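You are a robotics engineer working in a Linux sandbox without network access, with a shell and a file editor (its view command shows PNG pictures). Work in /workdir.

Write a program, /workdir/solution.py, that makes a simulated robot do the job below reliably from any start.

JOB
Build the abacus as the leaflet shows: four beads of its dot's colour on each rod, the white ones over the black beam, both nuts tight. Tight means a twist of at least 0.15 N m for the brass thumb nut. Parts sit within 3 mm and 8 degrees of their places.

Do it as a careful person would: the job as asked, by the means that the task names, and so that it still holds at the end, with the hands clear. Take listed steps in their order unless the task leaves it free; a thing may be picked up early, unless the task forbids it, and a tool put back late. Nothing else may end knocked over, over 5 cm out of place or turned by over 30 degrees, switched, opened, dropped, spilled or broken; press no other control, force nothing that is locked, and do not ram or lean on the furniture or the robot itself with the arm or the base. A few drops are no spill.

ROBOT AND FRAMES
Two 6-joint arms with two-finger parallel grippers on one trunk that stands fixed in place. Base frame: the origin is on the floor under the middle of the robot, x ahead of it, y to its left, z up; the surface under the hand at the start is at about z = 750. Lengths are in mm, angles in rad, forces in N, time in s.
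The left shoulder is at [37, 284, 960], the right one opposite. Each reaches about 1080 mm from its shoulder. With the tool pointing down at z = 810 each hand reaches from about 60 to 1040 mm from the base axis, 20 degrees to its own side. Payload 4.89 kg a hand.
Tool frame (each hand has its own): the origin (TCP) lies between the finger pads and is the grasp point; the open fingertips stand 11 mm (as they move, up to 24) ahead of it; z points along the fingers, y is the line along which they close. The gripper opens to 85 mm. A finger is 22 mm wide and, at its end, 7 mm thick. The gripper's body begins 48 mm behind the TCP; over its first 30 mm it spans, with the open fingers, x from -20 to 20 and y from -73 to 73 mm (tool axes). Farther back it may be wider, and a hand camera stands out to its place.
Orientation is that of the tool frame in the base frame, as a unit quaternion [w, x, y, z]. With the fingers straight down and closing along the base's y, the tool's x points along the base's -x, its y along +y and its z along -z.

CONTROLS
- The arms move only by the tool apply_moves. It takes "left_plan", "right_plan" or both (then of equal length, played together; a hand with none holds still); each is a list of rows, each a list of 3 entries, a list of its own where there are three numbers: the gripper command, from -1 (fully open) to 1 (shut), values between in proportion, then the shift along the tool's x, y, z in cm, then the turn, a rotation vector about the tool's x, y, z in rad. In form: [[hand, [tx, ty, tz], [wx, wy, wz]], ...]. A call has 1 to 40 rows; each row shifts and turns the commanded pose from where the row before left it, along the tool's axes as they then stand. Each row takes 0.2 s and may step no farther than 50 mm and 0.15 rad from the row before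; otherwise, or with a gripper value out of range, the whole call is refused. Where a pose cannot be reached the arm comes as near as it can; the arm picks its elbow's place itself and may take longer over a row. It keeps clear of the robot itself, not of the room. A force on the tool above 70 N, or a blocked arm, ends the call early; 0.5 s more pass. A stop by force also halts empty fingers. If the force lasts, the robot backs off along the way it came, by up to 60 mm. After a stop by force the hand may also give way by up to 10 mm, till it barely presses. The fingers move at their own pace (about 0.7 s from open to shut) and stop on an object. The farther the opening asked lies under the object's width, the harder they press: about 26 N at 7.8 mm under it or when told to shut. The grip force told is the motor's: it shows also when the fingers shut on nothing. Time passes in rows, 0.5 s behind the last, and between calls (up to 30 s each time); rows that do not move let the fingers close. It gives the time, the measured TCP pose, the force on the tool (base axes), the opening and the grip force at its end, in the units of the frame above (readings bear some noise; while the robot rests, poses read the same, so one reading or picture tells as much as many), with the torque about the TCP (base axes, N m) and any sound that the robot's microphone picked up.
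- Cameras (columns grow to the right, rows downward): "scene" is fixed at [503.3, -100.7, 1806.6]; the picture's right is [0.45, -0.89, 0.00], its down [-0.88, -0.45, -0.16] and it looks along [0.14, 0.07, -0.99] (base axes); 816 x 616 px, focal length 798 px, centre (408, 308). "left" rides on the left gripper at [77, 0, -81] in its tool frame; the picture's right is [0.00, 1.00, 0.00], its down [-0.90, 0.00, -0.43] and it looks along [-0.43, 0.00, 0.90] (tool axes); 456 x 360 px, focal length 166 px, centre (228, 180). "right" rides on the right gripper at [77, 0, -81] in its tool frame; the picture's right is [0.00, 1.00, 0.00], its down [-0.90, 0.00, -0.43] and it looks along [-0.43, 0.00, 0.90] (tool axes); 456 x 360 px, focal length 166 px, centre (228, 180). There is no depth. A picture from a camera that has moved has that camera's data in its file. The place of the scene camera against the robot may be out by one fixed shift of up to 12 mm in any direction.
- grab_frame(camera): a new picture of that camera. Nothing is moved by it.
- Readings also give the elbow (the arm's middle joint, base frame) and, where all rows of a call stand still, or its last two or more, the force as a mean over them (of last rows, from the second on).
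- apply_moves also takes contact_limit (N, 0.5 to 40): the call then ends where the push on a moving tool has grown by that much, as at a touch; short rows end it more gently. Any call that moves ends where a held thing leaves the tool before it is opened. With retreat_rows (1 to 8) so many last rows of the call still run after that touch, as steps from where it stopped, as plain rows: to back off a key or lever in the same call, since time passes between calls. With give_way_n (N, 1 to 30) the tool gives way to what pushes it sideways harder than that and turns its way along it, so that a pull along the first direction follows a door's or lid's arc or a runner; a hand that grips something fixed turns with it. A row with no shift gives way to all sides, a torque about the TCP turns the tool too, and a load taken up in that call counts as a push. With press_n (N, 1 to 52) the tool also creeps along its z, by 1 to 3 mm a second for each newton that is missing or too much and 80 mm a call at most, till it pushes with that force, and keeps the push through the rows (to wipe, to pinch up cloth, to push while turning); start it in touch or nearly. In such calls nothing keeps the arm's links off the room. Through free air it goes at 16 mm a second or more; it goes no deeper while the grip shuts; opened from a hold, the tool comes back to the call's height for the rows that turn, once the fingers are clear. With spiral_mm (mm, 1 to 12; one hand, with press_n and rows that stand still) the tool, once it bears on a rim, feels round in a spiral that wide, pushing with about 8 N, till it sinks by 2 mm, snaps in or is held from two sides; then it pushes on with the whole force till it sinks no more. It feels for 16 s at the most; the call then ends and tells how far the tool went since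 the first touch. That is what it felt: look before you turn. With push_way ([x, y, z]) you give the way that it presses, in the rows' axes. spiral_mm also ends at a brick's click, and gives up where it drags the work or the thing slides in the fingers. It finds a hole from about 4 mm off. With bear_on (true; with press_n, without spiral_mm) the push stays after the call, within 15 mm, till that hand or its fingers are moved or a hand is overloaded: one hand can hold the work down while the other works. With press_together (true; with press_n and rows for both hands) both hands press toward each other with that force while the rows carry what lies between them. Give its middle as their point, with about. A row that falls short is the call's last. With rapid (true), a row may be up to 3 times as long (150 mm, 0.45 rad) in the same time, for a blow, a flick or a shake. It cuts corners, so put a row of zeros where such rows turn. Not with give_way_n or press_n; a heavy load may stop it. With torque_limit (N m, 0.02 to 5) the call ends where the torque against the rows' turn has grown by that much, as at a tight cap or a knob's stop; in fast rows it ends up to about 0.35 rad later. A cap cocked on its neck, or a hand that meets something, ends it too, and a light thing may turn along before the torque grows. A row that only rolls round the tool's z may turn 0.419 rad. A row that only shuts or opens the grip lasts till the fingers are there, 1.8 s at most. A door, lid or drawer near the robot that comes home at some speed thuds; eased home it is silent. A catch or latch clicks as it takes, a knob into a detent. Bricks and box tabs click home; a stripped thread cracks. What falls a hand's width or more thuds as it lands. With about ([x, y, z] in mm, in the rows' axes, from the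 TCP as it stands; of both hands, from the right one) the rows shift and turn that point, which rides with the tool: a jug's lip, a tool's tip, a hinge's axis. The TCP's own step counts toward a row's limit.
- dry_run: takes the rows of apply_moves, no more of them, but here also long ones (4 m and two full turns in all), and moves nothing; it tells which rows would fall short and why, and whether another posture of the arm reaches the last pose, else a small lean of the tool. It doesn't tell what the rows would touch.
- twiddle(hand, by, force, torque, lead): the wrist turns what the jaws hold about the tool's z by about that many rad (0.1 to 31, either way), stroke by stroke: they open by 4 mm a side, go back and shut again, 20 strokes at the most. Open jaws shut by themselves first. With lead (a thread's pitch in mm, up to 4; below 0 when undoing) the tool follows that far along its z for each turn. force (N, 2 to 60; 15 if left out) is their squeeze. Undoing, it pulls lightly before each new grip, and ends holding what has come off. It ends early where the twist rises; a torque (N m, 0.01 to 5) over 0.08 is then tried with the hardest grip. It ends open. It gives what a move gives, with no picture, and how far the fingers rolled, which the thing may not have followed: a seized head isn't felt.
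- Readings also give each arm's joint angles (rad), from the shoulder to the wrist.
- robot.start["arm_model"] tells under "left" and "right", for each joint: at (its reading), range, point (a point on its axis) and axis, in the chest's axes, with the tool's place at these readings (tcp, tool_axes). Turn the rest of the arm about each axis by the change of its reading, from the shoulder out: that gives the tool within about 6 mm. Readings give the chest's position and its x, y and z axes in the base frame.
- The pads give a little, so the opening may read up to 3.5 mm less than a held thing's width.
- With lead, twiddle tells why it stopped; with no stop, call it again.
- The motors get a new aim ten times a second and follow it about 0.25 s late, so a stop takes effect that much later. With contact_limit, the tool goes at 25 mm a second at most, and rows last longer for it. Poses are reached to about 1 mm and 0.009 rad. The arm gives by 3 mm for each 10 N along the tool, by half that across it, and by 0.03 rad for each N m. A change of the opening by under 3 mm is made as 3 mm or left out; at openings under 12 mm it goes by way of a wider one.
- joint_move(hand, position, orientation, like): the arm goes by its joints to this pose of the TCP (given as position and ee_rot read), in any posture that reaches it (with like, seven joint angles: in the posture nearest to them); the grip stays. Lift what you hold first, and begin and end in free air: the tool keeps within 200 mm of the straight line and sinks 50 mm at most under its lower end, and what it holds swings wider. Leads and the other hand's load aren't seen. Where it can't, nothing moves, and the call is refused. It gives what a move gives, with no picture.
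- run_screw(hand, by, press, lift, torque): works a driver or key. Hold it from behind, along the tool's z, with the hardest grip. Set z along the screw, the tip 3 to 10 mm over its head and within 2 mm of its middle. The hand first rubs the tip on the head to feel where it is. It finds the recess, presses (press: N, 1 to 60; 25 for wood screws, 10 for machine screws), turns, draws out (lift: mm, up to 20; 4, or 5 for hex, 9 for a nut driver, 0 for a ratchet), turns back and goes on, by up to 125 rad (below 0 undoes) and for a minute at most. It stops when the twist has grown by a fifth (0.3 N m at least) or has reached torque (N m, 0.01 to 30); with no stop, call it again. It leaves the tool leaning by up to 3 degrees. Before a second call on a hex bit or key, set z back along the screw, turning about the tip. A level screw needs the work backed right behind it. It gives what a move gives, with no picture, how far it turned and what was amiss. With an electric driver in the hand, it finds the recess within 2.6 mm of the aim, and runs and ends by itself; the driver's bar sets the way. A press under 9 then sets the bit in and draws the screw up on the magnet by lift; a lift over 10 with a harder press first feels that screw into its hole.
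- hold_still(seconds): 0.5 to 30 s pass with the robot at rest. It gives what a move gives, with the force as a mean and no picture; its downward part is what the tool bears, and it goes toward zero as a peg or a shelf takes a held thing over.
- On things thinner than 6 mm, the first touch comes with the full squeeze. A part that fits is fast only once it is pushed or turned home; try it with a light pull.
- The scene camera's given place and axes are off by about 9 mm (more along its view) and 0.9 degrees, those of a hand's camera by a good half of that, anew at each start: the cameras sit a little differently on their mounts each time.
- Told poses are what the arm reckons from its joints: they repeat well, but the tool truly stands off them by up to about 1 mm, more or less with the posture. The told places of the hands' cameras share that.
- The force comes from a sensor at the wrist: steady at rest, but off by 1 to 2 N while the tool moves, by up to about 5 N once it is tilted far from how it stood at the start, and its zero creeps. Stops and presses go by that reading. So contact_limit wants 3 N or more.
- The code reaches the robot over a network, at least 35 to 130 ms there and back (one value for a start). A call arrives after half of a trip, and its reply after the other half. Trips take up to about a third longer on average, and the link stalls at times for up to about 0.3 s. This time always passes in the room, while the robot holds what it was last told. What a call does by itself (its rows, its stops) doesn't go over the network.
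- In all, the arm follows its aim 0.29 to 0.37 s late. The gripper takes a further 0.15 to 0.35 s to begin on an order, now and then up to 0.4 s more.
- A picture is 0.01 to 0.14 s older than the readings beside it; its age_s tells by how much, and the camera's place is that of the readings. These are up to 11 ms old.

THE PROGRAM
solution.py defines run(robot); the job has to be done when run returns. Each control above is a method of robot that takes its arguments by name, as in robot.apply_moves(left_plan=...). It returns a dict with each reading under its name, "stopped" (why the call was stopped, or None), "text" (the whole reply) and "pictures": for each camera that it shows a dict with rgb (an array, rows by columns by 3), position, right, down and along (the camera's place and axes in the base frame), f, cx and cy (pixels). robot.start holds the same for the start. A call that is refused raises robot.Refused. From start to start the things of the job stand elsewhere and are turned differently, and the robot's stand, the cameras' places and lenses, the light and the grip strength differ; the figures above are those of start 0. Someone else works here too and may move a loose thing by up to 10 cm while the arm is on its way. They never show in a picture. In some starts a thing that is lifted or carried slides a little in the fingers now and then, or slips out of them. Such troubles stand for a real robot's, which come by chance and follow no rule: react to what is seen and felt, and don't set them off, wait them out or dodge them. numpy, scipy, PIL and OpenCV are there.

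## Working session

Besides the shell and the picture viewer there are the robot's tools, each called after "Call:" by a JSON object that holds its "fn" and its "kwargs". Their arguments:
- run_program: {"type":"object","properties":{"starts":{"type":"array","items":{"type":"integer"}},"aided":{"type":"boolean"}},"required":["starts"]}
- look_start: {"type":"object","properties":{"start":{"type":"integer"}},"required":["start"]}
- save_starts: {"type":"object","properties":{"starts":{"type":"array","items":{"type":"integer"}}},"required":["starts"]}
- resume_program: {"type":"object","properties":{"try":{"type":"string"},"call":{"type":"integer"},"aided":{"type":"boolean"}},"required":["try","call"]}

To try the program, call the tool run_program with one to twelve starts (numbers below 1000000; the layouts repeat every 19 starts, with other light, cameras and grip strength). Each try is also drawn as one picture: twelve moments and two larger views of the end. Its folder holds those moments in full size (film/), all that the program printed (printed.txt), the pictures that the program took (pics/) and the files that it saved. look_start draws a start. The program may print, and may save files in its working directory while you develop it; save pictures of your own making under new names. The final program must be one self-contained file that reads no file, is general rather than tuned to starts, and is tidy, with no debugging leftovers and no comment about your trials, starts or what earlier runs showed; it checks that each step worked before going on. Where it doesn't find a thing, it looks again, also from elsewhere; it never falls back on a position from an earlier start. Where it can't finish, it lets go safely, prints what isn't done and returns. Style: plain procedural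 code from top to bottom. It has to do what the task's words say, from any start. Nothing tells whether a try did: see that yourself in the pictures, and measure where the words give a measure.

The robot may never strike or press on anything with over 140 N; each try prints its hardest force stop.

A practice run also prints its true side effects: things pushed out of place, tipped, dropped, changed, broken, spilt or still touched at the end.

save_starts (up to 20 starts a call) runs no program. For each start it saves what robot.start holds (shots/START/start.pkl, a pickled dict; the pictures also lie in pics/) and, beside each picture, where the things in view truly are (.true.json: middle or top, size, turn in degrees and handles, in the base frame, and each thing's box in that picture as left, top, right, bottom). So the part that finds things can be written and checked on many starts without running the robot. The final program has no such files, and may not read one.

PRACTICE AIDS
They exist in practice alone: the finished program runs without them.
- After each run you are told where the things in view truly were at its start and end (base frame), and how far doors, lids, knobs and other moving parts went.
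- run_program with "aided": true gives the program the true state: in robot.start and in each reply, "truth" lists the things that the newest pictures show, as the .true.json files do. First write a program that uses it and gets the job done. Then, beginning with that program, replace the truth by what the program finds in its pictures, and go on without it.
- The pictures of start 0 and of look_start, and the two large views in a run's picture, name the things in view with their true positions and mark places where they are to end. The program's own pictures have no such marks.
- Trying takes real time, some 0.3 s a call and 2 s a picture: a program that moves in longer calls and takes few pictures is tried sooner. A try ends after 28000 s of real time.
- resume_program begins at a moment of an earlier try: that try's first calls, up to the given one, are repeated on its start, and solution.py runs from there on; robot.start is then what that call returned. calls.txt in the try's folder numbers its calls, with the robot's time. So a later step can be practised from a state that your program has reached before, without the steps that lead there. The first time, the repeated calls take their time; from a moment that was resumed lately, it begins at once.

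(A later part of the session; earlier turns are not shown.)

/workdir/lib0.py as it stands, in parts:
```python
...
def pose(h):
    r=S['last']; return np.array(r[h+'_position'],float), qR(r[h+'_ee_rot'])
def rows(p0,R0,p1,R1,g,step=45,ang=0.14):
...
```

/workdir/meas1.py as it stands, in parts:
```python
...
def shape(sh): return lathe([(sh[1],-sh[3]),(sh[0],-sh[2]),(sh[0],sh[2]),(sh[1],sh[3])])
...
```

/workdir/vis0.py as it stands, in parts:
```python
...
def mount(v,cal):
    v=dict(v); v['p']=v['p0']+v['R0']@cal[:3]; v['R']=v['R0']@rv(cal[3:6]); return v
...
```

View /workdir/tmp/a.png

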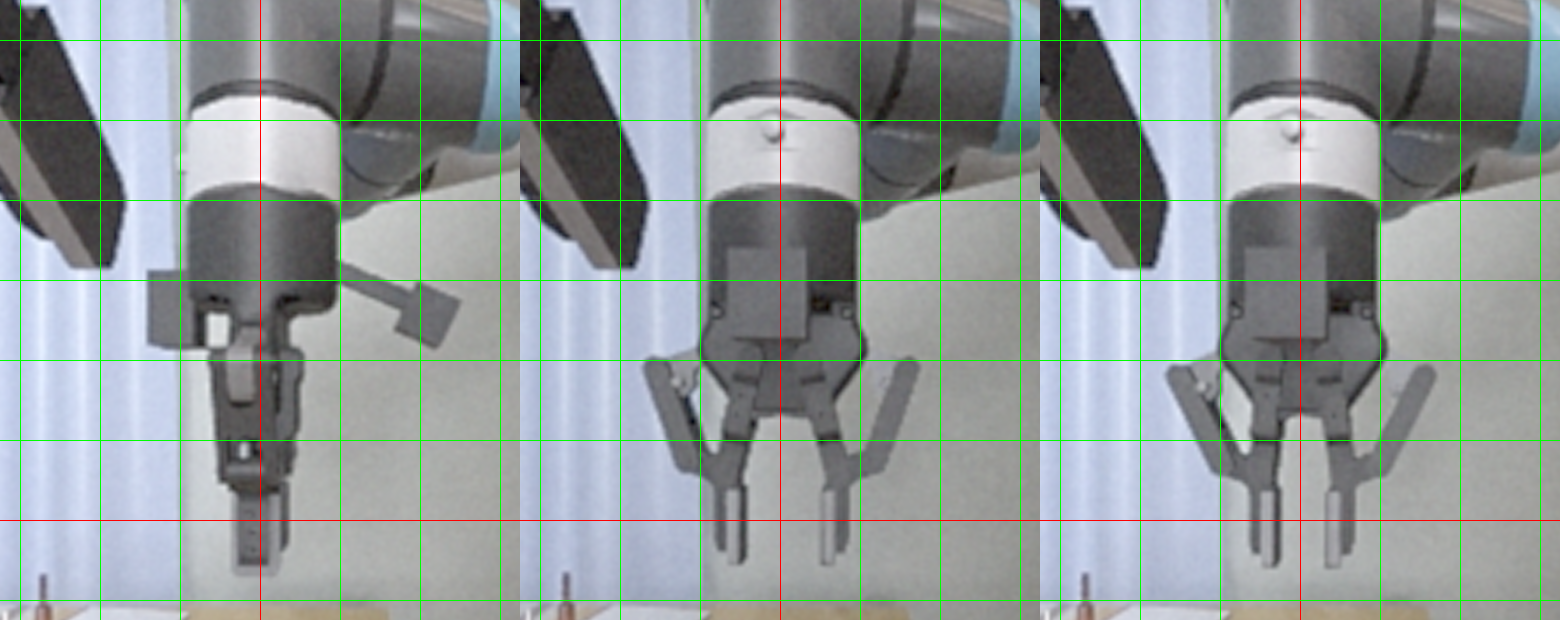

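```bash
mkdir -p /workdir/src; cd /workdir; cat > src/10_head.py <<'EOF'
"""Builds the abacus: coloured beads, black beam, white beads, top bar, two thumb nuts.

Things are found in the scene picture, measured by fitting their outlines to the hand
cameras' pictures, and checked again after each step. Lengths are in mm, angles in rad.
A pose is a pair (position, rotation matrix) in the robot's base frame.
"""
import itertools

import cv2
import numpy as np
from scipy.ndimage import maximum_filter
from scipy.optimize import least_squares
from scipy.spatial.transform import Rotation

HANDS = ("left", "right")
UP = np.array([0.0, 0.0, 1.0])
DOWN = np.diag([-1.0, 1.0, -1.0])
TABLE_Z = 750.0
BOARD_Z = 759.0

# The stand's own frame lies on its plate at the foot of the middle rod; y runs along
# the rods, and the dots lie on the side of -x.
PLATE = (39.3, 108.9, 17.5)
ROD_PITCH, ROD_TOP = 45.0, 134.0
POST_Y, SHOULDER, POST_TOP, STUD_TOP = 88.0, 80.0, 124.0, 145.0
DOT_X, DOT_R = -27.8, 7.0
BAR = (104.0, 12.0, 6.0)
BEAD_PROFILE = ((8.4, -8.0), (12.85, -3.75), (12.85, 3.75), (8.4, 8.0))
NUT_PROFILE = ((12.6, -5.0), (12.6, 4.0), (10.9, 5.4))
COLOURS = ("red", "yellow", "blue")


class GiveUp(Exception):
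    """A step cannot be finished."""


# ---------------------------------------------------------------- geometry

def turn(vector):
    return cv2.Rodrigues(np.asarray(vector, float))[0]


def turn_vector(R):
    return Rotation.from_matrix(R).as_rotvec()


def spin(angle):
    return turn(UP * angle)


def unit(v):
    return v / max(np.linalg.norm(v), 1e-9)


def wrap(angle):
    return (angle + np.pi) % (2 * np.pi) - np.pi


def heading(v):
    return np.arctan2(v[1], v[0])


def angle_between(a, b):
    return np.arccos(np.clip(unit(a) @ unit(b), -1, 1))


def swing(a, b):
    """The shortest turn that takes direction a to direction b."""
    axis = np.cross(a, b)
    if np.linalg.norm(axis) < 1e-9:
        axis = np.cross(a, [0.6, 0.8, 0.01])
    return turn(unit(axis) * angle_between(a, b))


def apply(pose, points):
    return np.asarray(points, float) @ pose[1].T + pose[0]


def chain(a, b):
    return apply(a, b[0]), a[1] @ b[1]


def invert(pose):
    return -pose[0] @ pose[1], pose[1].T


def shifted(pose, by):
    return pose[0] + by, pose[1]


def circle(r, z, x=0.0, y=0.0):
    a = np.arange(40) * np.pi / 20
    return np.stack([x + r * np.cos(a), y + r * np.sin(a), np.full(40, float(z))], 1)


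def lathe(profile, x=0.0, y=0.0):
    return np.vstack([circle(r, z, x, y) for r, z in profile])


def corners(low, high):
    return np.array(list(itertools.product(*zip(low, high))), float)


EOF
cat > src/20_pictures.py <<'EOF'
# ---------------------------------------------------------------- pictures

def make_view(picture, mount):
    """A picture with its camera; mount corrects the camera's told place and axes."""
    axes = np.array([picture["right"], picture["down"], picture["along"]], float).T
    left, _, right = np.linalg.svd(axes)
    rgb = np.asarray(picture["rgb"], np.float32)
    view = {"told": (np.array(picture["position"], float), left @ right), "f": picture["f"],
            "centre": np.array([picture["cx"], picture["cy"]]) - 0.5,
            "rgb": rgb, "light": 255 * (rgb / 255) ** 2.2, "screens": []}
    return remount(view, mount)


def remount(view, mount):
    return dict(view, pose=chain(view["told"], (mount[:3], turn(mount[3:6]))))


def project(view, points):
    local = (np.asarray(points, float) - view["pose"][0]) @ view["pose"][1]
    return local[..., :2] / np.maximum(local[..., 2:], 1.0) * view["f"] + view["centre"]


def in_frame(view, pixels, margin=3):
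    height, width = view["rgb"].shape[:2]
    return np.all((pixels > margin) & (pixels < (width - 1 - margin, height - 1 - margin)), -1)


def sample(image, pixels, kind=cv2.INTER_LINEAR):
    pixels = np.clip(pixels, -10, 2000).astype(np.float32)
    return cv2.remap(image, pixels[..., 0], pixels[..., 1], kind, borderMode=cv2.BORDER_REPLICATE)


def screened(eye, points, boxes):
    """Which points are hidden from the eye by any of the boxes (pose, low, high)."""
    hidden = np.zeros(points.shape[:-1], bool)
    for pose, low, high in boxes:
        start = (eye - pose[0]) @ pose[1]
        way = (points - eye) @ pose[1]
        way = np.where(np.abs(way) < 1e-6, 1e-6, way)
        a, b = (np.array(low) - start) / way, (np.array(high) - start) / way
        enter, leave = np.minimum(a, b).max(-1), np.maximum(a, b).min(-1)
        hidden |= (enter < leave) & (enter < 1) & (leave > 0)
    return hidden


def seen(view, points):
    return in_frame(view, project(view, points)) & ~screened(view["pose"][0], points, view["screens"])


def tones(rgb):
    """Redness, yellowness and brightness as logarithms, which shade only shifts."""
    log = np.log(np.maximum(rgb, 0) + 10.0)
    return np.stack([log[..., 0] - log[..., 1], log[..., 1] - log[..., 2], log.mean(-1)], -1)


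def tones_at(view, points):
    return tones(sample(view["rgb"], project(view, points)[None])[0])


def plan_view(view, low, high, z, step):
    """The picture laid onto the level z: its grid of places, tones and what is in sight."""
    x, y = np.meshgrid(np.arange(low[0], high[0], step), np.arange(low[1], high[1], step), indexing="ij")
    grid = np.stack([x, y, np.full(x.shape, float(z))], -1)
    return grid, tones(sample(view["rgb"], project(view, grid))), seen(view, grid)


def patch_mean(image, step, inside):
    """The mean round each pixel over the patch where inside(x, y) holds."""
    reach = int(125 / step)
    x, y = np.mgrid[-reach:reach + 1, -reach:reach + 1] * step
    kernel = inside(x, y).astype(np.float32)
    cut = reach - int(np.abs(np.argwhere(kernel) - reach).max())
    kernel = kernel[cut:len(kernel) - cut, cut:len(kernel) - cut]
    return cv2.filter2D(image.astype(np.float32), -1, kernel / kernel.sum(), borderType=cv2.BORDER_REPLICATE)


def ring(inner, outer, sector=None):
    def inside(x, y):
        r = np.hypot(x, y)
        wedge = sector is None or np.abs(wrap(np.arctan2(y, x) - sector)) <= np.pi / 8
        return (r >= inner) & (r <= outer) & wedge
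    return inside


def peaks(score, size, least, count):
    found = np.argwhere((score == maximum_filter(score, size)) & (score > least))
    return sorted(map(tuple, found), key=lambda at: -score[at])[:count]


# ---------------------------------------------------------------- finding things roughly

def spot_stand(view, low, high):
    """The stand by its row of three dots: its pose and its rods' colours, or None."""
    z = BOARD_Z + PLATE[2]
    grid, tone, sight = plan_view(view, low, high, z, 1.0)
    rim = patch_mean(tone, 1.0, ring(8.5, 10.5))
    d = patch_mean(tone, 1.0, ring(0, 5)) - rim
    scores = {"red": np.minimum(d[..., 0], d[..., 2] + 0.2), "yellow": np.minimum(d[..., 1], d[..., 2]),
              "blue": -(d[..., 0] + d[..., 1]) / 2}
    spots = [[(name, grid[at], min(scores[name][at], 0.5))
              for at in peaks(scores[name] * sight * (rim[..., 0] > 0.05), 9, 0.06, 25)] for name in COLOURS]
    best, result = 0.0, None
    for a, b in itertools.product(spots[0], spots[1]):
        if np.linalg.norm(a[1] - b[1]) > 2 * ROD_PITCH + 8:
            continue
        for c in spots[2]:
            for first, middle, last in ((a, b, c), (b, a, c), (a, c, b)):
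                way = last[1] - first[1]
                if abs(np.linalg.norm(way) - 2 * ROD_PITCH) > 7:
                    continue
                if np.linalg.norm(first[1] + way / 2 - middle[1]) > 3:
                    continue
                for sign in (1, -1):
                    R = spin(heading(sign * way) - np.pi / 2)
                    pose = ((first[1] + middle[1] + last[1]) / 3 - R[:, 0] * DOT_X, R)
                    wood = [[x, y, 0] for x in (-12, 0, 25) for y in (-68, -22, 22, 68)]
                    redness = np.median(tones_at(view, apply(pose, wood))[:, 0])
                    score = (a[2] + b[2] + c[2]) * np.clip(redness, 0, 0.4)
                    if score > best:
                        best, result = score, (pose, [first[0], middle[0], last[0]][::sign])
    return result


def spot_round(view, low, high):
    """Round things of a bead's size, best first: (score, colour, place, depth of the hole)."""
    step = 1.5
    grid, tone, sight = plan_view(view, low, high, BOARD_Z + 8, step)
    a, b, bright = tone[..., 0], tone[..., 1], tone[..., 2]
    hues = {"red": a - 0.5 * np.maximum(b - 0.5, 0), "blue": -(a + b) / 1.5, "yellow": b,
            "white": 0.5 * bright - np.abs(b) - np.abs(a)}
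    hole = patch_mean(bright, step, ring(4.5, 8)) - cv2.erode(bright, np.ones((7, 7)))
    sectors = np.arange(8) * np.pi / 4
    found = []
    for name, hue in hues.items():
        inner = np.sort([patch_mean(hue, step, ring(3, 10, s)) for s in sectors], 0)
        outer = np.sort([patch_mean(hue, step, ring(17, 22, s)) for s in sectors], 0)
        score = (inner[1:5].mean(0) - outer[4:7].mean(0)) * sight
        for at in peaks(score, 15, 0.07, 30):
            near = score[max(at[0] - 5, 0):at[0] + 6, max(at[1] - 5, 0):at[1] + 6]
            places = grid[max(at[0] - 5, 0):at[0] + 6, max(at[1] - 5, 0):at[1] + 6]
            found.append((score[at], name, places[near > 0.8 * score[at]].mean(0), hole[at]))
    return sorted(found, key=lambda spot: -spot[0])


EOF
cat > ev1.py <<'EOF'
import pickle,json,time
exec(open('src/10_head.py').read()+open('src/20_pictures.py').read())
np.set_printoptions(suppress=True,precision=2,linewidth=200)
for s in range(19):
    st=pickle.load(open(f'shots/{s}/start.pkl','rb')); v=make_view(st['pictures']['scene'],np.zeros(6))
    T=json.load(open(f'shots/{s}/pics/000_scene.true.json'))['things']
    t=time.time(); r=spot_stand(v,(400,-500),(1150,500)); t1=time.time()-t
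    if r is None: print(s,'none'); continue
    c=r[0][0]
    f=spot_round(v,c[:2]-(300,400),c[:2]+(150,480)); t2=time.time()-t
    B=[t for t in T if 'bead' in t['name']]; P=np.array([t['centre'] for t in B])
    sh=np.median([P[np.linalg.norm(P-q[2],axis=1).argmin()]-q[2] for q in f[:8]],0)
    print(s,c,round(heading(r[0][1][:,0]),3),r[1],sh[:2],round(t2,1))
    for name in ('red','blue','yellow','white'):
        o=''
        for q in [q for q in f if q[1]==name][:8 if name=='yellow' else 6]:
            d=np.linalg.norm((P-q[2]-sh)[:,:2],axis=1);k=d.argmin()
            o+=' %s%.2f/%.1f'%(('' if name in B[k]['name'] else B[k]['name'][0]) if d[k]<12 else '?',q[0],q[3])
        if s%3==0 or s in(4,): print('   ',name[0],sum(name in t['name'] for t in B),o)
EOF
python3 ev1.py
```

```text
0 [762.46 -84.02 776.5 ] 0.011 ['blue', 'yellow', 'red'] [-1.55 13.71] 0.7
    r 4  0.89/1.4 0.88/1.5 0.83/1.7 0.78/1.5 ?0.69/0.0 ?0.25/-0.0
    b 4  0.99/1.8 0.91/1.6 0.88/1.8 0.85/1.0 ?0.47/0.0 ?0.40/0.0
    y 4  0.95/1.6 0.86/2.0 0.83/2.2 ?0.72/0.0 0.60/2.0 ?0.51/0.5 ?0.48/0.0 ?0.43/-0.1
    w 3  ?0.74/0.0 ?0.63/1.2 0.44/1.8 0.43/3.0 0.42/2.6 ?0.35/0.1
1 [ 873.8 -119.   776.5] 0.0 ['blue', 'yellow', 'red'] [-14.38  -1.85] 0.6
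2 [920.79 -75.4  776.5 ] 0.022 ['blue', 'yellow', 'red'] [-6.07  5.3 ] 0.7
3 [761.13 -38.36 776.5 ] 0.011 ['blue', 'yellow', 'red'] [ 1.78 18.58] 0.6
    r 4  0.80/1.0 0.77/1.2 0.67/1.3 0.63/0.3 ?0.43/0.0 ?0.29/0.1
    b 4  0.89/1.2 0.87/1.3 0.85/1.3 0.75/1.3 ?0.46/0.0 ?0.29/0.0
    y 4  0.84/1.2 ?0.71/0.1 ?0.68/0.1 0.60/1.2 0.60/1.1 0.52/1.2 ?0.41/0.0 ?0.31/0.0
    w 3  ?0.48/0.0 0.48/1.7 ?0.47/0.0 ?0.45/0.4 0.37/1.5 0.37/1.6
4 [919.13  35.3  776.5 ] 0.011 ['blue', 'yellow', 'red'] [-5.66 -5.99] 0.7
    r 4  0.84/1.2 0.82/1.0 0.71/0.6 ?0.66/0.0 0.61/0.2 ?0.28/0.0
    b 4  0.87/1.4 0.86/1.2 0.80/1.1 0.80/0.2 ?0.47/0.0 ?0.36/0.0
    y 4  ?0.73/0.1 0.72/1.0 0.71/1.6 ?0.70/0.4 0.51/1.5 ?0.45/0.0 ?0.42/0.1 0.41/0.2
    w 3  ?0.75/0.3 ?0.68/0.0 ?0.59/0.0 0.40/2.0 0.38/1.5 0.37/1.9
5 [ 867.13 -110.31  776.5 ] -0.011 ['blue', 'yellow', 'red'] [ -6.43 -11.79] 0.6
6 [815.8 -42.  776.5] 0.0 ['blue', 'yellow', 'red'] [-4.91 16.5 ] 0.7
    r 4  0.80/1.4 0.76/1.4 0.75/1.5 0.69/1.5 ?0.62/0.1 ?0.30/0.0
    b 4  0.87/1.6 0.85/1.7 0.84/1.7 0.83/1.1 ?0.49/0.0 ?0.37/0.0
    y 4  0.74/1.8 ?0.68/0.1 0.68/1.5 0.64/1.8 0.61/1.7 ?0.59/0.0 ?0.45/0.0 ?0.42/-0.0
    w 3  ?0.70/0.0 ?0.64/0.0 0.59/1.7 ?0.52/0.6 0.46/2.0 0.42/2.7
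7 [ 743.46 -119.69  776.5 ] 0.011 ['blue', 'yellow', 'red'] [17.25 -0.17] 0.6
8 [810.46  21.03 776.5 ] -0.011 ['blue', 'yellow', 'red'] [-2.81  4.69] 0.7
9 [917.13  74.98 776.5 ] 0.011 ['blue', 'yellow', 'red'] [-5.02  6.52] 0.7
    r 4  0.91/1.2 0.78/1.3 0.74/1.3 0.74/1.2 ?0.66/0.0 ?0.27/0.1
    b 4  0.89/1.1 0.88/1.5 0.86/1.4 0.75/1.1 ?0.45/0.0 ?0.41/0.1
    y 4  0.90/1.3 ?0.77/0.1 ?0.76/0.1 0.68/1.0 0.64/1.2 0.61/1.6 ?0.46/0.0 ?0.41/0.1
    w 3  ?0.69/0.0 ?0.62/0.6 ?0.58/0.0 0.47/1.5 0.44/1.6 0.42/1.6
10 [754.47 -82.7  776.5 ] 0.011 ['blue', 'yellow', 'red'] [ 8.88 11.79] 0.7
11 [858.46  74.31 776.5 ] 0.011 ['blue', 'yellow', 'red'] [-0.37  6.7 ] 0.7
12 [ 701.8  -121.33  776.5 ] 0.0 ['blue', 'yellow', 'red'] [7.8  2.55] 0.7
    r 4  0.90/1.4 0.83/1.4 0.79/1.4 0.60/1.3 ?0.27/-0.0 ?0.18/0.0
    b 4  0.92/1.4 0.91/1.5 0.86/1.7 0.55/0.3 ?0.51/0.0 ?0.21/0.0
    y 4  0.91/1.8 0.89/1.7 0.84/1.9 ?0.76/0.1 0.57/1.3 ?0.54/0.1 ?0.49/-0.1 ?0.27/0.0
    w 3  ?0.39/0.0 0.36/1.9 ?0.35/0.0 ?0.35/0.5 0.35/1.4 ?0.35/0.0
13 [841.8 -80.  776.5] 0.0 ['blue', 'yellow', 'red'] [18.32  8.8 ] 0.7
14 [831.47 -45.3  776.5 ] -0.011 ['blue', 'yellow', 'red'] [-20.5   20.49] 0.7
15 [810.45 -13.07 776.5 ] 0.033 ['blue', 'yellow', 'red'] [ 3.27 -5.13] 0.7
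    r 4  0.78/1.5 0.74/1.3 0.73/1.4 0.73/1.4 ?0.68/0.0 ?0.28/0.0
    b 4  0.97/1.3 0.87/1.6 0.81/1.4 0.79/1.4 ?0.44/0.0 ?0.40/0.0
    y 4  0.72/1.8 0.65/1.0 ?0.64/0.0 0.64/1.4 0.53/0.2 ?0.46/0.0 ?0.38/0.8 ?0.37/0.0
    w 3  ?0.72/0.0 ?0.63/0.0 ?0.53/1.4 0.47/2.4 0.43/2.1 0.40/2.6
16 [721.8  29.  776.5] 0.0 ['blue', 'yellow', 'red'] [-10.57  -2.9 ] 0.7
17 [863.46 -22.35 776.5 ] 0.011 ['blue', 'yellow', 'red'] [-2.03  5.14] 0.7
18 [762.8  -15.03 776.5 ] 0.011 ['blue', 'yellow', 'red'] [-4.84 -9.32] 0.7
    r 4  0.79/1.4 0.77/1.3 0.67/1.6 0.64/1.5 ?0.58/0.0 ?0.27/0.0
    b 4  0.83/1.3 0.80/0.8 0.78/1.0 0.77/1.4 ?0.42/0.0 ?0.36/0.0
    y 4  0.79/1.5 0.77/1.4 ?0.65/0.2 ?0.63/0.1 0.52/1.7 ?0.50/0.0 0.50/2.0 ?0.35/0.0
    w 3  ?0.63/0.0 ?0.53/0.0 0.44/1.7 0.43/2.0 0.40/1.3 ?0.32/0.0
```

```bash
cd /workdir && ls -la . src runs tmp && cat src/10_head.py && cat src/20_pictures.py
```

```text
.:
total 72
drwxr-xr-x  8 agent agent 4096 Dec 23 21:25 .
drwxr-xr-x 22 root  root  4096 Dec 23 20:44 ..
-rw-r--r--  1 agent agent  553 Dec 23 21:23 body.py
-rw-r--r--  1 agent agent 1195 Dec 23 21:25 ev1.py
-rw-r--r--  1 agent agent 2602 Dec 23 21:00 lib0.py
-rw-r--r--  1 agent agent 3118 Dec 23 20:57 meas1.py
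-rw-r--r--  1 agent agent 1545 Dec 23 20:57 meas2.py
-rw-r--r--  1 agent agent 2791 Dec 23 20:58 meas3.py
-rw-r--r--  1 agent agent 1257 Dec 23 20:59 meas4.py
-rw-r--r--  1 agent agent  605 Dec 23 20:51 mont.py
drwxr-xr-x  2 agent agent 4096 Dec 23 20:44 pics
drwxr-xr-x 10 agent agent 4096 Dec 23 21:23 runs
drwxr-xr-x 21 agent agent 4096 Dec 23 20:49 shots
-rw-r--r--  1 agent agent 3155 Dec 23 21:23 solution.py
drwxr-xr-x  2 agent agent 4096 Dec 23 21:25 src
drwxr-xr-x  3 agent agent 4096 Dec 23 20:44 start0
drwxr-xr-x  2 agent agent 4096 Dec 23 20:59 tmp
-rw-r--r--  1 agent agent 2829 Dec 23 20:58 vis0.py

runs:
total 40
drwxr-xr-x 10 agent agent 4096 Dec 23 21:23 .
drwxr-xr-x  8 agent agent 4096 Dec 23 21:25 ..
drwxr-xr-x  4 agent agent 4096 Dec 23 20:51 002_start0
drwxr-xr-x  4 agent agent 4096 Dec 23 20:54 003_start0
drwxr-xr-x  4 agent agent 4096 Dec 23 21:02 004_start0
drwxr-xr-x  4 agent agent 4096 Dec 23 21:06 005_start0
drwxr-xr-x  4 agent agent 4096 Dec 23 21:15 006_start0
drwxr-xr-x  4 agent agent 4096 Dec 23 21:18 007_start0
drwxr-xr-x  4 agent agent 4096 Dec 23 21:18 007_start2
drwxr-xr-x  4 agent agent 4096 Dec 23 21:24 008_start0

src:
total 20
drwxr-xr-x 2 agent agent 4096 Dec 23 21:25 .
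drwxr-xr-x 8 agent agent 4096 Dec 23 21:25 ..
-rw-r--r-- 1 agent agent 2563 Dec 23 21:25 10_head.py
-rw-r--r-- 1 agent agent 6683 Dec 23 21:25 20_pictures.py

tmp:
total 15472
drwxr-xr-x 2 agent agent    4096 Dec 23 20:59 .
drwxr-xr-x 8 agent agent    4096 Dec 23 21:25 ..
-rw-r--r-- 1 agent agent  757901 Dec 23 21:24 a.png
-rw-r--r-- 1 agent agent 1265577 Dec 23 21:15 b.png
-rw-r--r-- 1 agent agent  366691 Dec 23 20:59 c.png
-rw-r--r-- 1 agent agent     176 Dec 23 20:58 cal0.npy
-rw-r--r-- 1 agent agent  913072 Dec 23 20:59 d.png
-rw-r--r-- 1 agent agent 2766042 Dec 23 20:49 m0.png
-rw-r--r-- 1 agent agent 2717649 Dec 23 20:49 m1.png
-rw-r--r-- 1 agent agent 2930110 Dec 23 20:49 m2.png
-rw-r--r-- 1 agent agent 2602613 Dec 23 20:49 m3.png
-rw-r--r-- 1 agent agent 1326888 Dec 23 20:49 m4.png
-rw-r--r-- 1 agent agent  164288 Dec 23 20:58 mask.npy
"""Builds the abacus: coloured beads, black beam, white beads, top bar, two thumb nuts.

Things are found in the scene picture, measured by fitting their outlines to the hand
cameras' pictures, and checked again after each step. Lengths are in mm, angles in rad.
A pose is a pair (position, rotation matrix) in the robot's base frame.
"""
import itertools

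import cv2
import numpy as np
from scipy.ndimage import maximum_filter
from scipy.optimize import least_squares
from scipy.spatial.transform import Rotation

HANDS = ("left", "right")
UP = np.array([0.0, 0.0, 1.0])
DOWN = np.diag([-1.0, 1.0, -1.0])
TABLE_Z = 750.0
BOARD_Z = 759.0

# The stand's own frame lies on its plate at the foot of the middle rod; y runs along
# the rods, and the dots lie on the side of -x.
PLATE = (39.3, 108.9, 17.5)
ROD_PITCH, ROD_TOP = 45.0, 134.0
POST_Y, SHOULDER, POST_TOP, STUD_TOP = 88.0, 80.0, 124.0, 145.0
DOT_X, DOT_R = -27.8, 7.0
BAR = (104.0, 12.0, 6.0)
BEAD_PROFILE = ((8.4, -8.0), (12.85, -3.75), (12.85, 3.75), (8.4, 8.0))
NUT_PROFILE = ((12.6, -5.0), (12.6, 4.0), (10.9, 5.4))
COLOURS = ("red", "yellow", "blue")


class GiveUp(Exception):
    """A step cannot be finished."""


# ---------------------------------------------------------------- geometry

def turn(vector):
    return cv2.Rodrigues(np.asarray(vector, float))[0]


def turn_vector(R):
    return Rotation.from_matrix(R).as_rotvec()


def spin(angle):
    return turn(UP * angle)


def unit(v):
    return v / max(np.linalg.norm(v), 1e-9)


def wrap(angle):
    return (angle + np.pi) % (2 * np.pi) - np.pi


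def heading(v):
    return np.arctan2(v[1], v[0])


def angle_between(a, b):
    return np.arccos(np.clip(unit(a) @ unit(b), -1, 1))


def swing(a, b):
    """The shortest turn that takes direction a to direction b."""
    axis = np.cross(a, b)
    if np.linalg.norm(axis) < 1e-9:
        axis = np.cross(a, [0.6, 0.8, 0.01])
    return turn(unit(axis) * angle_between(a, b))


def apply(pose, points):
    return np.asarray(points, float) @ pose[1].T + pose[0]


def chain(a, b):
    return apply(a, b[0]), a[1] @ b[1]


def invert(pose):
    return -pose[0] @ pose[1], pose[1].T


def shifted(pose, by):
    return pose[0] + by, pose[1]


def circle(r, z, x=0.0, y=0.0):
    a = np.arange(40) * np.pi / 20
    return np.stack([x + r * np.cos(a), y + r * np.sin(a), np.full(40, float(z))], 1)


def lathe(profile, x=0.0, y=0.0):
    return np.vstack([circle(r, z, x, y) for r, z in profile])


def corners(low, high):
    return np.array(list(itertools.product(*zip(low, high))), float)


# ---------------------------------------------------------------- pictures

def make_view(picture, mount):
    """A picture with its camera; mount corrects the camera's told place and axes."""
    axes = np.array([picture["right"], picture["down"], picture["along"]], float).T
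    left, _, right = np.linalg.svd(axes)
    rgb = np.asarray(picture["rgb"], np.float32)
    view = {"told": (np.array(picture["position"], float), left @ right), "f": picture["f"],
            "centre": np.array([picture["cx"], picture["cy"]]) - 0.5,
            "rgb": rgb, "light": 255 * (rgb / 255) ** 2.2, "screens": []}
    return remount(view, mount)


def remount(view, mount):
    return dict(view, pose=chain(view["told"], (mount[:3], turn(mount[3:6]))))


def project(view, points):
    local = (np.asarray(points, float) - view["pose"][0]) @ view["pose"][1]
    return local[..., :2] / np.maximum(local[..., 2:], 1.0) * view["f"] + view["centre"]


def in_frame(view, pixels, margin=3):
    height, width = view["rgb"].shape[:2]
    return np.all((pixels > margin) & (pixels < (width - 1 - margin, height - 1 - margin)), -1)


def sample(image, pixels, kind=cv2.INTER_LINEAR):
    pixels = np.clip(pixels, -10, 2000).astype(np.float32)
    return cv2.remap(image, pixels[..., 0], pixels[..., 1], kind, borderMode=cv2.BORDER_REPLICATE)


def screened(eye, points, boxes):
    """Which points are hidden from the eye by any of the boxes (pose, low, high)."""
    hidden = np.zeros(points.shape[:-1], bool)
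    for pose, low, high in boxes:
        start = (eye - pose[0]) @ pose[1]
        way = (points - eye) @ pose[1]
        way = np.where(np.abs(way) < 1e-6, 1e-6, way)
        a, b = (np.array(low) - start) / way, (np.array(high) - start) / way
        enter, leave = np.minimum(a, b).max(-1), np.maximum(a, b).min(-1)
        hidden |= (enter < leave) & (enter < 1) & (leave > 0)
    return hidden


def seen(view, points):
    return in_frame(view, project(view, points)) & ~screened(view["pose"][0], points, view["screens"])


def tones(rgb):
    """Redness, yellowness and brightness as logarithms, which shade only shifts."""
    log = np.log(np.maximum(rgb, 0) + 10.0)
    return np.stack([log[..., 0] - log[..., 1], log[..., 1] - log[..., 2], log.mean(-1)], -1)


def tones_at(view, points):
    return tones(sample(view["rgb"], project(view, points)[None])[0])


def plan_view(view, low, high, z, step):
    """The picture laid onto the level z: its grid of places, tones and what is in sight."""
    x, y = np.meshgrid(np.arange(low[0], high[0], step), np.arange(low[1], high[1], step), indexing="ij")
    grid = np.stack([x, y, np.full(x.shape, float(z))], -1)
    return grid, tones(sample(view["rgb"], project(view, grid))), seen(view, grid)


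def patch_mean(image, step, inside):
    """The mean round each pixel over the patch where inside(x, y) holds."""
    reach = int(125 / step)
    x, y = np.mgrid[-reach:reach + 1, -reach:reach + 1] * step
    kernel = inside(x, y).astype(np.float32)
    cut = reach - int(np.abs(np.argwhere(kernel) - reach).max())
    kernel = kernel[cut:len(kernel) - cut, cut:len(kernel) - cut]
    return cv2.filter2D(image.astype(np.float32), -1, kernel / kernel.sum(), borderType=cv2.BORDER_REPLICATE)


def ring(inner, outer, sector=None):
    def inside(x, y):
        r = np.hypot(x, y)
        wedge = sector is None or np.abs(wrap(np.arctan2(y, x) - sector)) <= np.pi / 8
        return (r >= inner) & (r <= outer) & wedge
    return inside


def peaks(score, size, least, count):
    found = np.argwhere((score == maximum_filter(score, size)) & (score > least))
    return sorted(map(tuple, found), key=lambda at: -score[at])[:count]


# ---------------------------------------------------------------- finding things roughly

def spot_stand(view, low, high):
    """The stand by its row of three dots: its pose and its rods' colours, or None."""
    z = BOARD_Z + PLATE[2]
    grid, tone, sight = plan_view(view, low, high, z, 1.0)
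    rim = patch_mean(tone, 1.0, ring(8.5, 10.5))
    d = patch_mean(tone, 1.0, ring(0, 5)) - rim
    scores = {"red": np.minimum(d[..., 0], d[..., 2] + 0.2), "yellow": np.minimum(d[..., 1], d[..., 2]),
              "blue": -(d[..., 0] + d[..., 1]) / 2}
    spots = [[(name, grid[at], min(scores[name][at], 0.5))
              for at in peaks(scores[name] * sight * (rim[..., 0] > 0.05), 9, 0.06, 25)] for name in COLOURS]
    best, result = 0.0, None
    for a, b in itertools.product(spots[0], spots[1]):
        if np.linalg.norm(a[1] - b[1]) > 2 * ROD_PITCH + 8:
            continue
        for c in spots[2]:
            for first, middle, last in ((a, b, c), (b, a, c), (a, c, b)):
                way = last[1] - first[1]
                if abs(np.linalg.norm(way) - 2 * ROD_PITCH) > 7:
                    continue
                if np.linalg.norm(first[1] + way / 2 - middle[1]) > 3:
                    continue
                for sign in (1, -1):
                    R = spin(heading(sign * way) - np.pi / 2)
                    pose = ((first[1] + middle[1] + last[1]) / 3 - R[:, 0] * DOT_X, R)
                    wood = [[x, y, 0] for x in (-12, 0, 25) for y in (-68, -22, 22, 68)]
                    redness = np.median(tones_at(view, apply(pose, wood))[:, 0])
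                    score = (a[2] + b[2] + c[2]) * np.clip(redness, 0, 0.4)
                    if score > best:
                        best, result = score, (pose, [first[0], middle[0], last[0]][::sign])
    return result


def spot_round(view, low, high):
    """Round things of a bead's size, best first: (score, colour, place, depth of the hole)."""
    step = 1.5
    grid, tone, sight = plan_view(view, low, high, BOARD_Z + 8, step)
    a, b, bright = tone[..., 0], tone[..., 1], tone[..., 2]
    hues = {"red": a - 0.5 * np.maximum(b - 0.5, 0), "blue": -(a + b) / 1.5, "yellow": b,
            "white": 0.5 * bright - np.abs(b) - np.abs(a)}
    hole = patch_mean(bright, step, ring(4.5, 8)) - cv2.erode(bright, np.ones((7, 7)))
    sectors = np.arange(8) * np.pi / 4
    found = []
    for name, hue in hues.items():
        inner = np.sort([patch_mean(hue, step, ring(3, 10, s)) for s in sectors], 0)
        outer = np.sort([patch_mean(hue, step, ring(17, 22, s)) for s in sectors], 0)
        score = (inner[1:5].mean(0) - outer[4:7].mean(0)) * sight
        for at in peaks(score, 15, 0.07, 30):
            near = score[max(at[0] - 5, 0):at[0] + 6, max(at[1] - 5, 0):at[1] + 6]
            places = grid[max(at[0] - 5, 0):at[0] + 6, max(at[1] - 5, 0):at[1] + 6]
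            found.append((score[at], name, places[near > 0.8 * score[at]].mean(0), hole[at]))
    return sorted(found, key=lambda spot: -spot[0])
```

```bash
cd /workdir && cat lib0.py && cat vis0.py && cat ev1.py && cat mont.py
```

```text
import numpy as np, pickle, time
from scipy.spatial.transform import Rotation as Rot
S={}
def qR(q): return Rot.from_quat([q[1],q[2],q[3],q[0]]).as_matrix()
def Rz(a): return Rot.from_rotvec([0,0,a]).as_matrix()
def Ry(a): return Rot.from_rotvec([0,a,0]).as_matrix()
def Rx(a): return Rot.from_rotvec([a,0,0]).as_matrix()
DOWN=np.diag([-1.,1,-1])
def init(robot):
    S['robot']=robot; S['last']=robot.start; S['grip']={'left':-1,'right':-1}; S['log']=[]
def pose(h):
    r=S['last']; return np.array(r[h+'_position'],float), qR(r[h+'_ee_rot'])
def rows(p0,R0,p1,R1,g,step=45,ang=0.14):
    rv=Rot.from_matrix(R0.T@R1).as_rotvec()
    n=int(max(1,np.ceil(np.linalg.norm(p1-p0)/step),np.ceil(np.linalg.norm(rv)/ang)))
    out=[];R=R0
    for i in range(n):
        out.append([g,list(R.T@(p1-p0)/n/10),list(rv/n)]); R=R@Rot.from_rotvec(rv/n).as_matrix()
    return out
def go(h,p,R=None,g=None,step=45,**kw):
    p0,R0=pose(h)
    if R is None: R=R0
    if g is not None: S['grip'][h]=g
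    rs=rows(p0,R0,np.array(p,float),R,S['grip'][h],step)
    for i in range(0,len(rs),40):
        t=time.time()
        r=S['robot'].apply_moves(**{h+'_plan':rs[i:i+40]},**kw); S['last']=r
    p1,R1=pose(h)
    print('go',h,np.round(p,1),'err',np.round(p1-p,2),np.round(Rot.from_matrix(R.T@R1).as_rotvec(),4),'stop',r['stopped'],'t',r['time'],'F',r[h+'_wrist_force'],'gap',r[h+'_finger_gap'],'pics',list(r.get('pictures',{})))
    return r
def shot(c,tag=''):
    r=S['robot'].grab_frame(camera=c)
    d=dict(r['pictures'][c]); d['tag']=tag; d['cam']=c
    d['read']={k:v for k,v in S['last'].items() if k not in('pictures','arm_model')}
    d['truth']=r.get('truth')
    S['log'].append(d)
    return r
def save():
    pickle.dump(S['log'],open('log.pkl','wb'))
def gcmd(gap): return 1-2*gap/85.
def grip(h,g,n=1):
    S['grip'][h]=g
    r=S['robot'].apply_moves(**{h+'_plan':[[g,[0,0,0],[0,0,0]]]*n}); S['last']=r
    print('grip',round(g,2),'gap',r[h+'_finger_gap'],'ff',r[h+'_finger_force'],'F',r[h+'_wrist_force'],'t',r['time'],r['stopped'])
    return r
def trim(h,p,tol=.25):
    for i in range(5):
        q,R=pose(h); e=np.array(p)-q; e[2]=0
        if np.linalg.norm(e)<tol: break
        et=R.T@e
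        S['last']=S['robot'].apply_moves(**{h+'_plan':[[S['grip'][h],list(et/10),[-et[1]/242,et[0]/242,0]]]})
    print('trim',i,np.round(pose(h)[0]-p,2))
def extra(r):
    keys=('time','left_','right_p','right_e','right_w','right_f','right_j','chest','right joints','left joints')
    print('   text:',[l for l in r['text'].split('\n') if not l.startswith(keys)], [k for k in r if not k.startswith(keys)])
import numpy as np, cv2
from scipy.spatial.transform import Rotation as Rot
from scipy.optimize import least_squares
import os;GAM=float(os.environ.get('GAM',2.2))
def rv(v): return cv2.Rodrigues(np.asarray(v,float))[0]
def view(d,cal=np.zeros(6)):
    R=np.array([d['right'],d['down'],d['along']],float).T
    U,_,V=np.linalg.svd(R);R=U@V
    v=dict(p0=np.array(d['position'],float),R0=R,f=d['f'],c=np.array([d['cx'],d['cy']])-0.5,img=d['rgb'].astype(np.float32))
    v['lin']=255*(v['img']/255)**GAM
    return mount(v,cal)
def mount(v,cal):
    v=dict(v); v['p']=v['p0']+v['R0']@cal[:3]; v['R']=v['R0']@rv(cal[3:6]); return v
def proj(v,X):
    q=(np.asarray(X,float)-v['p'])@v['R']
    return q[...,:2]/np.maximum(q[...,2:],1)*v['f']+v['c']
def ray(v,u):
    u=np.asarray(u,float); d=np.concatenate([(u-v['c'])/v['f'],np.ones(u.shape[:-1]+(1,))],-1)@v['R'].T
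    return d/np.linalg.norm(d,axis=-1,keepdims=True)
def onz(v,u,z):
    d=ray(v,u); return v['p']+d*((z-v['p'][2])/d[...,2:])
def circle(r,z,x=0,y=0,n=48):
    a=np.arange(n)*2*np.pi/n
    return np.stack([x+r*np.cos(a),y+r*np.sin(a),np.full(n,z,float)],1)
def lathe(prof,x=0,y=0,n=48): return np.vstack([circle(r,z,x,y,n) for r,z in prof])
def loop(v,p,R,pts,hull=True,gap=1.5):
    u=proj(v,pts@R.T+p)
    idx=cv2.convexHull(u.astype(np.float32),returnPoints=False)[:,0] if hull else np.arange(len(pts))
    a,b=idx,np.roll(idx,-1)
    e=u[b]-u[a];l=np.linalg.norm(e,axis=1);cs=np.concatenate([[0],np.cumsum(l)])
    n=int(np.clip(cs[-1]/gap,12,400)); s=(np.arange(n)+.5)*cs[-1]/n
    k=np.searchsorted(cs,s)-1; t=((s-cs[k])/l[k])
    z=((pts@R.T+p-v['p'])@v['R'])[:,2]
    t=t/z[b[k]]/((1-t)/z[a[k]]+t/z[b[k]])
    nr=np.stack([e[k,1],-e[k,0]],1)/l[k,None]
    if np.sum(nr*(u[a[k]]-u[idx].mean(0)))<0: nr=-nr
    return a[k],b[k],t[:,None],nr
def sample(img,u):
    return cv2.remap(img,u[...,0].astype(np.float32),u[...,1].astype(np.float32),cv2.INTER_CUBIC,borderMode=cv2.BORDER_REPLICATE)
def edges(v,u,n,r):
    t=np.arange(-r-1,r+1.01,.25)
    c=sample(v['img'],u[:,None]+n[:,None]*t[None,:,None])
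    g=np.linalg.norm(c[:,6:]-c[:,:-6],axis=2); tt=t[3:-3]
    k=np.argmax(g*np.exp(-.5*(tt/r)**2),1)
    i=np.arange(len(u)); st=g[i,k]
    c=sample(v['lin'],u[:,None]+n[:,None]*t[None,:,None]); g=np.linalg.norm(c[:,6:]-c[:,:-6],axis=2)
    for _ in range(3):
        k=np.clip(k,1,len(tt)-2); k=k+np.argmax(np.stack([g[i,k-1],g[i,k],g[i,k+1]]),0)-1
    ok=(k>0)&(k<len(tt)-1); k=np.clip(k,1,len(tt)-2)
    a,b,cc=g[i,k-1],g[i,k],g[i,k+1]
    d=tt[k]+.25*np.clip(.5*(a-cc)/np.minimum(a-2*b+cc,-1e-6),-1,1)
    h,w=v['img'].shape[:2]
    ok&=(u[:,0]>2)&(u[:,0]<w-3)&(u[:,1]>2)&(u[:,1]<h-3)
    if 'mask' in v:
        ok&=v['mask'][np.clip(u[:,1].round().astype(int),0,h-1),np.clip(u[:,0].round().astype(int),0,w-1)]==0
    return d,ok*np.clip((st-6)/25,0,1)
import pickle,json,time
exec(open('src/10_head.py').read()+open('src/20_pictures.py').read())
np.set_printoptions(suppress=True,precision=2,linewidth=200)
for s in range(19):
    st=pickle.load(open(f'shots/{s}/start.pkl','rb')); v=make_view(st['pictures']['scene'],np.zeros(6))
    T=json.load(open(f'shots/{s}/pics/000_scene.true.json'))['things']
    t=time.time(); r=spot_stand(v,(400,-500),(1150,500)); t1=time.time()-t
    if r is None: print(s,'none'); continue
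    c=r[0][0]
    f=spot_round(v,c[:2]-(300,400),c[:2]+(150,480)); t2=time.time()-t
    B=[t for t in T if 'bead' in t['name']]; P=np.array([t['centre'] for t in B])
    sh=np.median([P[np.linalg.norm(P-q[2],axis=1).argmin()]-q[2] for q in f[:8]],0)
    print(s,c,round(heading(r[0][1][:,0]),3),r[1],sh[:2],round(t2,1))
    for name in ('red','blue','yellow','white'):
        o=''
        for q in [q for q in f if q[1]==name][:8 if name=='yellow' else 6]:
            d=np.linalg.norm((P-q[2]-sh)[:,:2],axis=1);k=d.argmin()
            o+=' %s%.2f/%.1f'%(('' if name in B[k]['name'] else B[k]['name'][0]) if d[k]<12 else '?',q[0],q[3])
        if s%3==0 or s in(4,): print('   ',name[0],sum(name in t['name'] for t in B),o)
import sys
from PIL import Image
def mont(fs,out,cols=2,scale=2,crop=None):
    ims=[Image.open(f).convert('RGB') if isinstance(f,str) else Image.fromarray(f) for f in fs]
    if crop: ims=[i.crop(crop) for i in ims]
    ims=[i.resize((int(i.width*scale),int(i.height*scale)),Image.LANCZOS) for i in ims]
    w=max(i.width for i in ims);h=max(i.height for i in ims)
    W=Image.new('RGB',(w*cols,h*((len(ims)+cols-1)//cols)))
    for k,i in enumerate(ims): W.paste(i,((k%cols)*w,(k//cols)*h))
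    W.save(out)
if __name__=='__main__':
    mont(sys.argv[4:],sys.argv[1],int(sys.argv[2]),float(sys.argv[3]))
```

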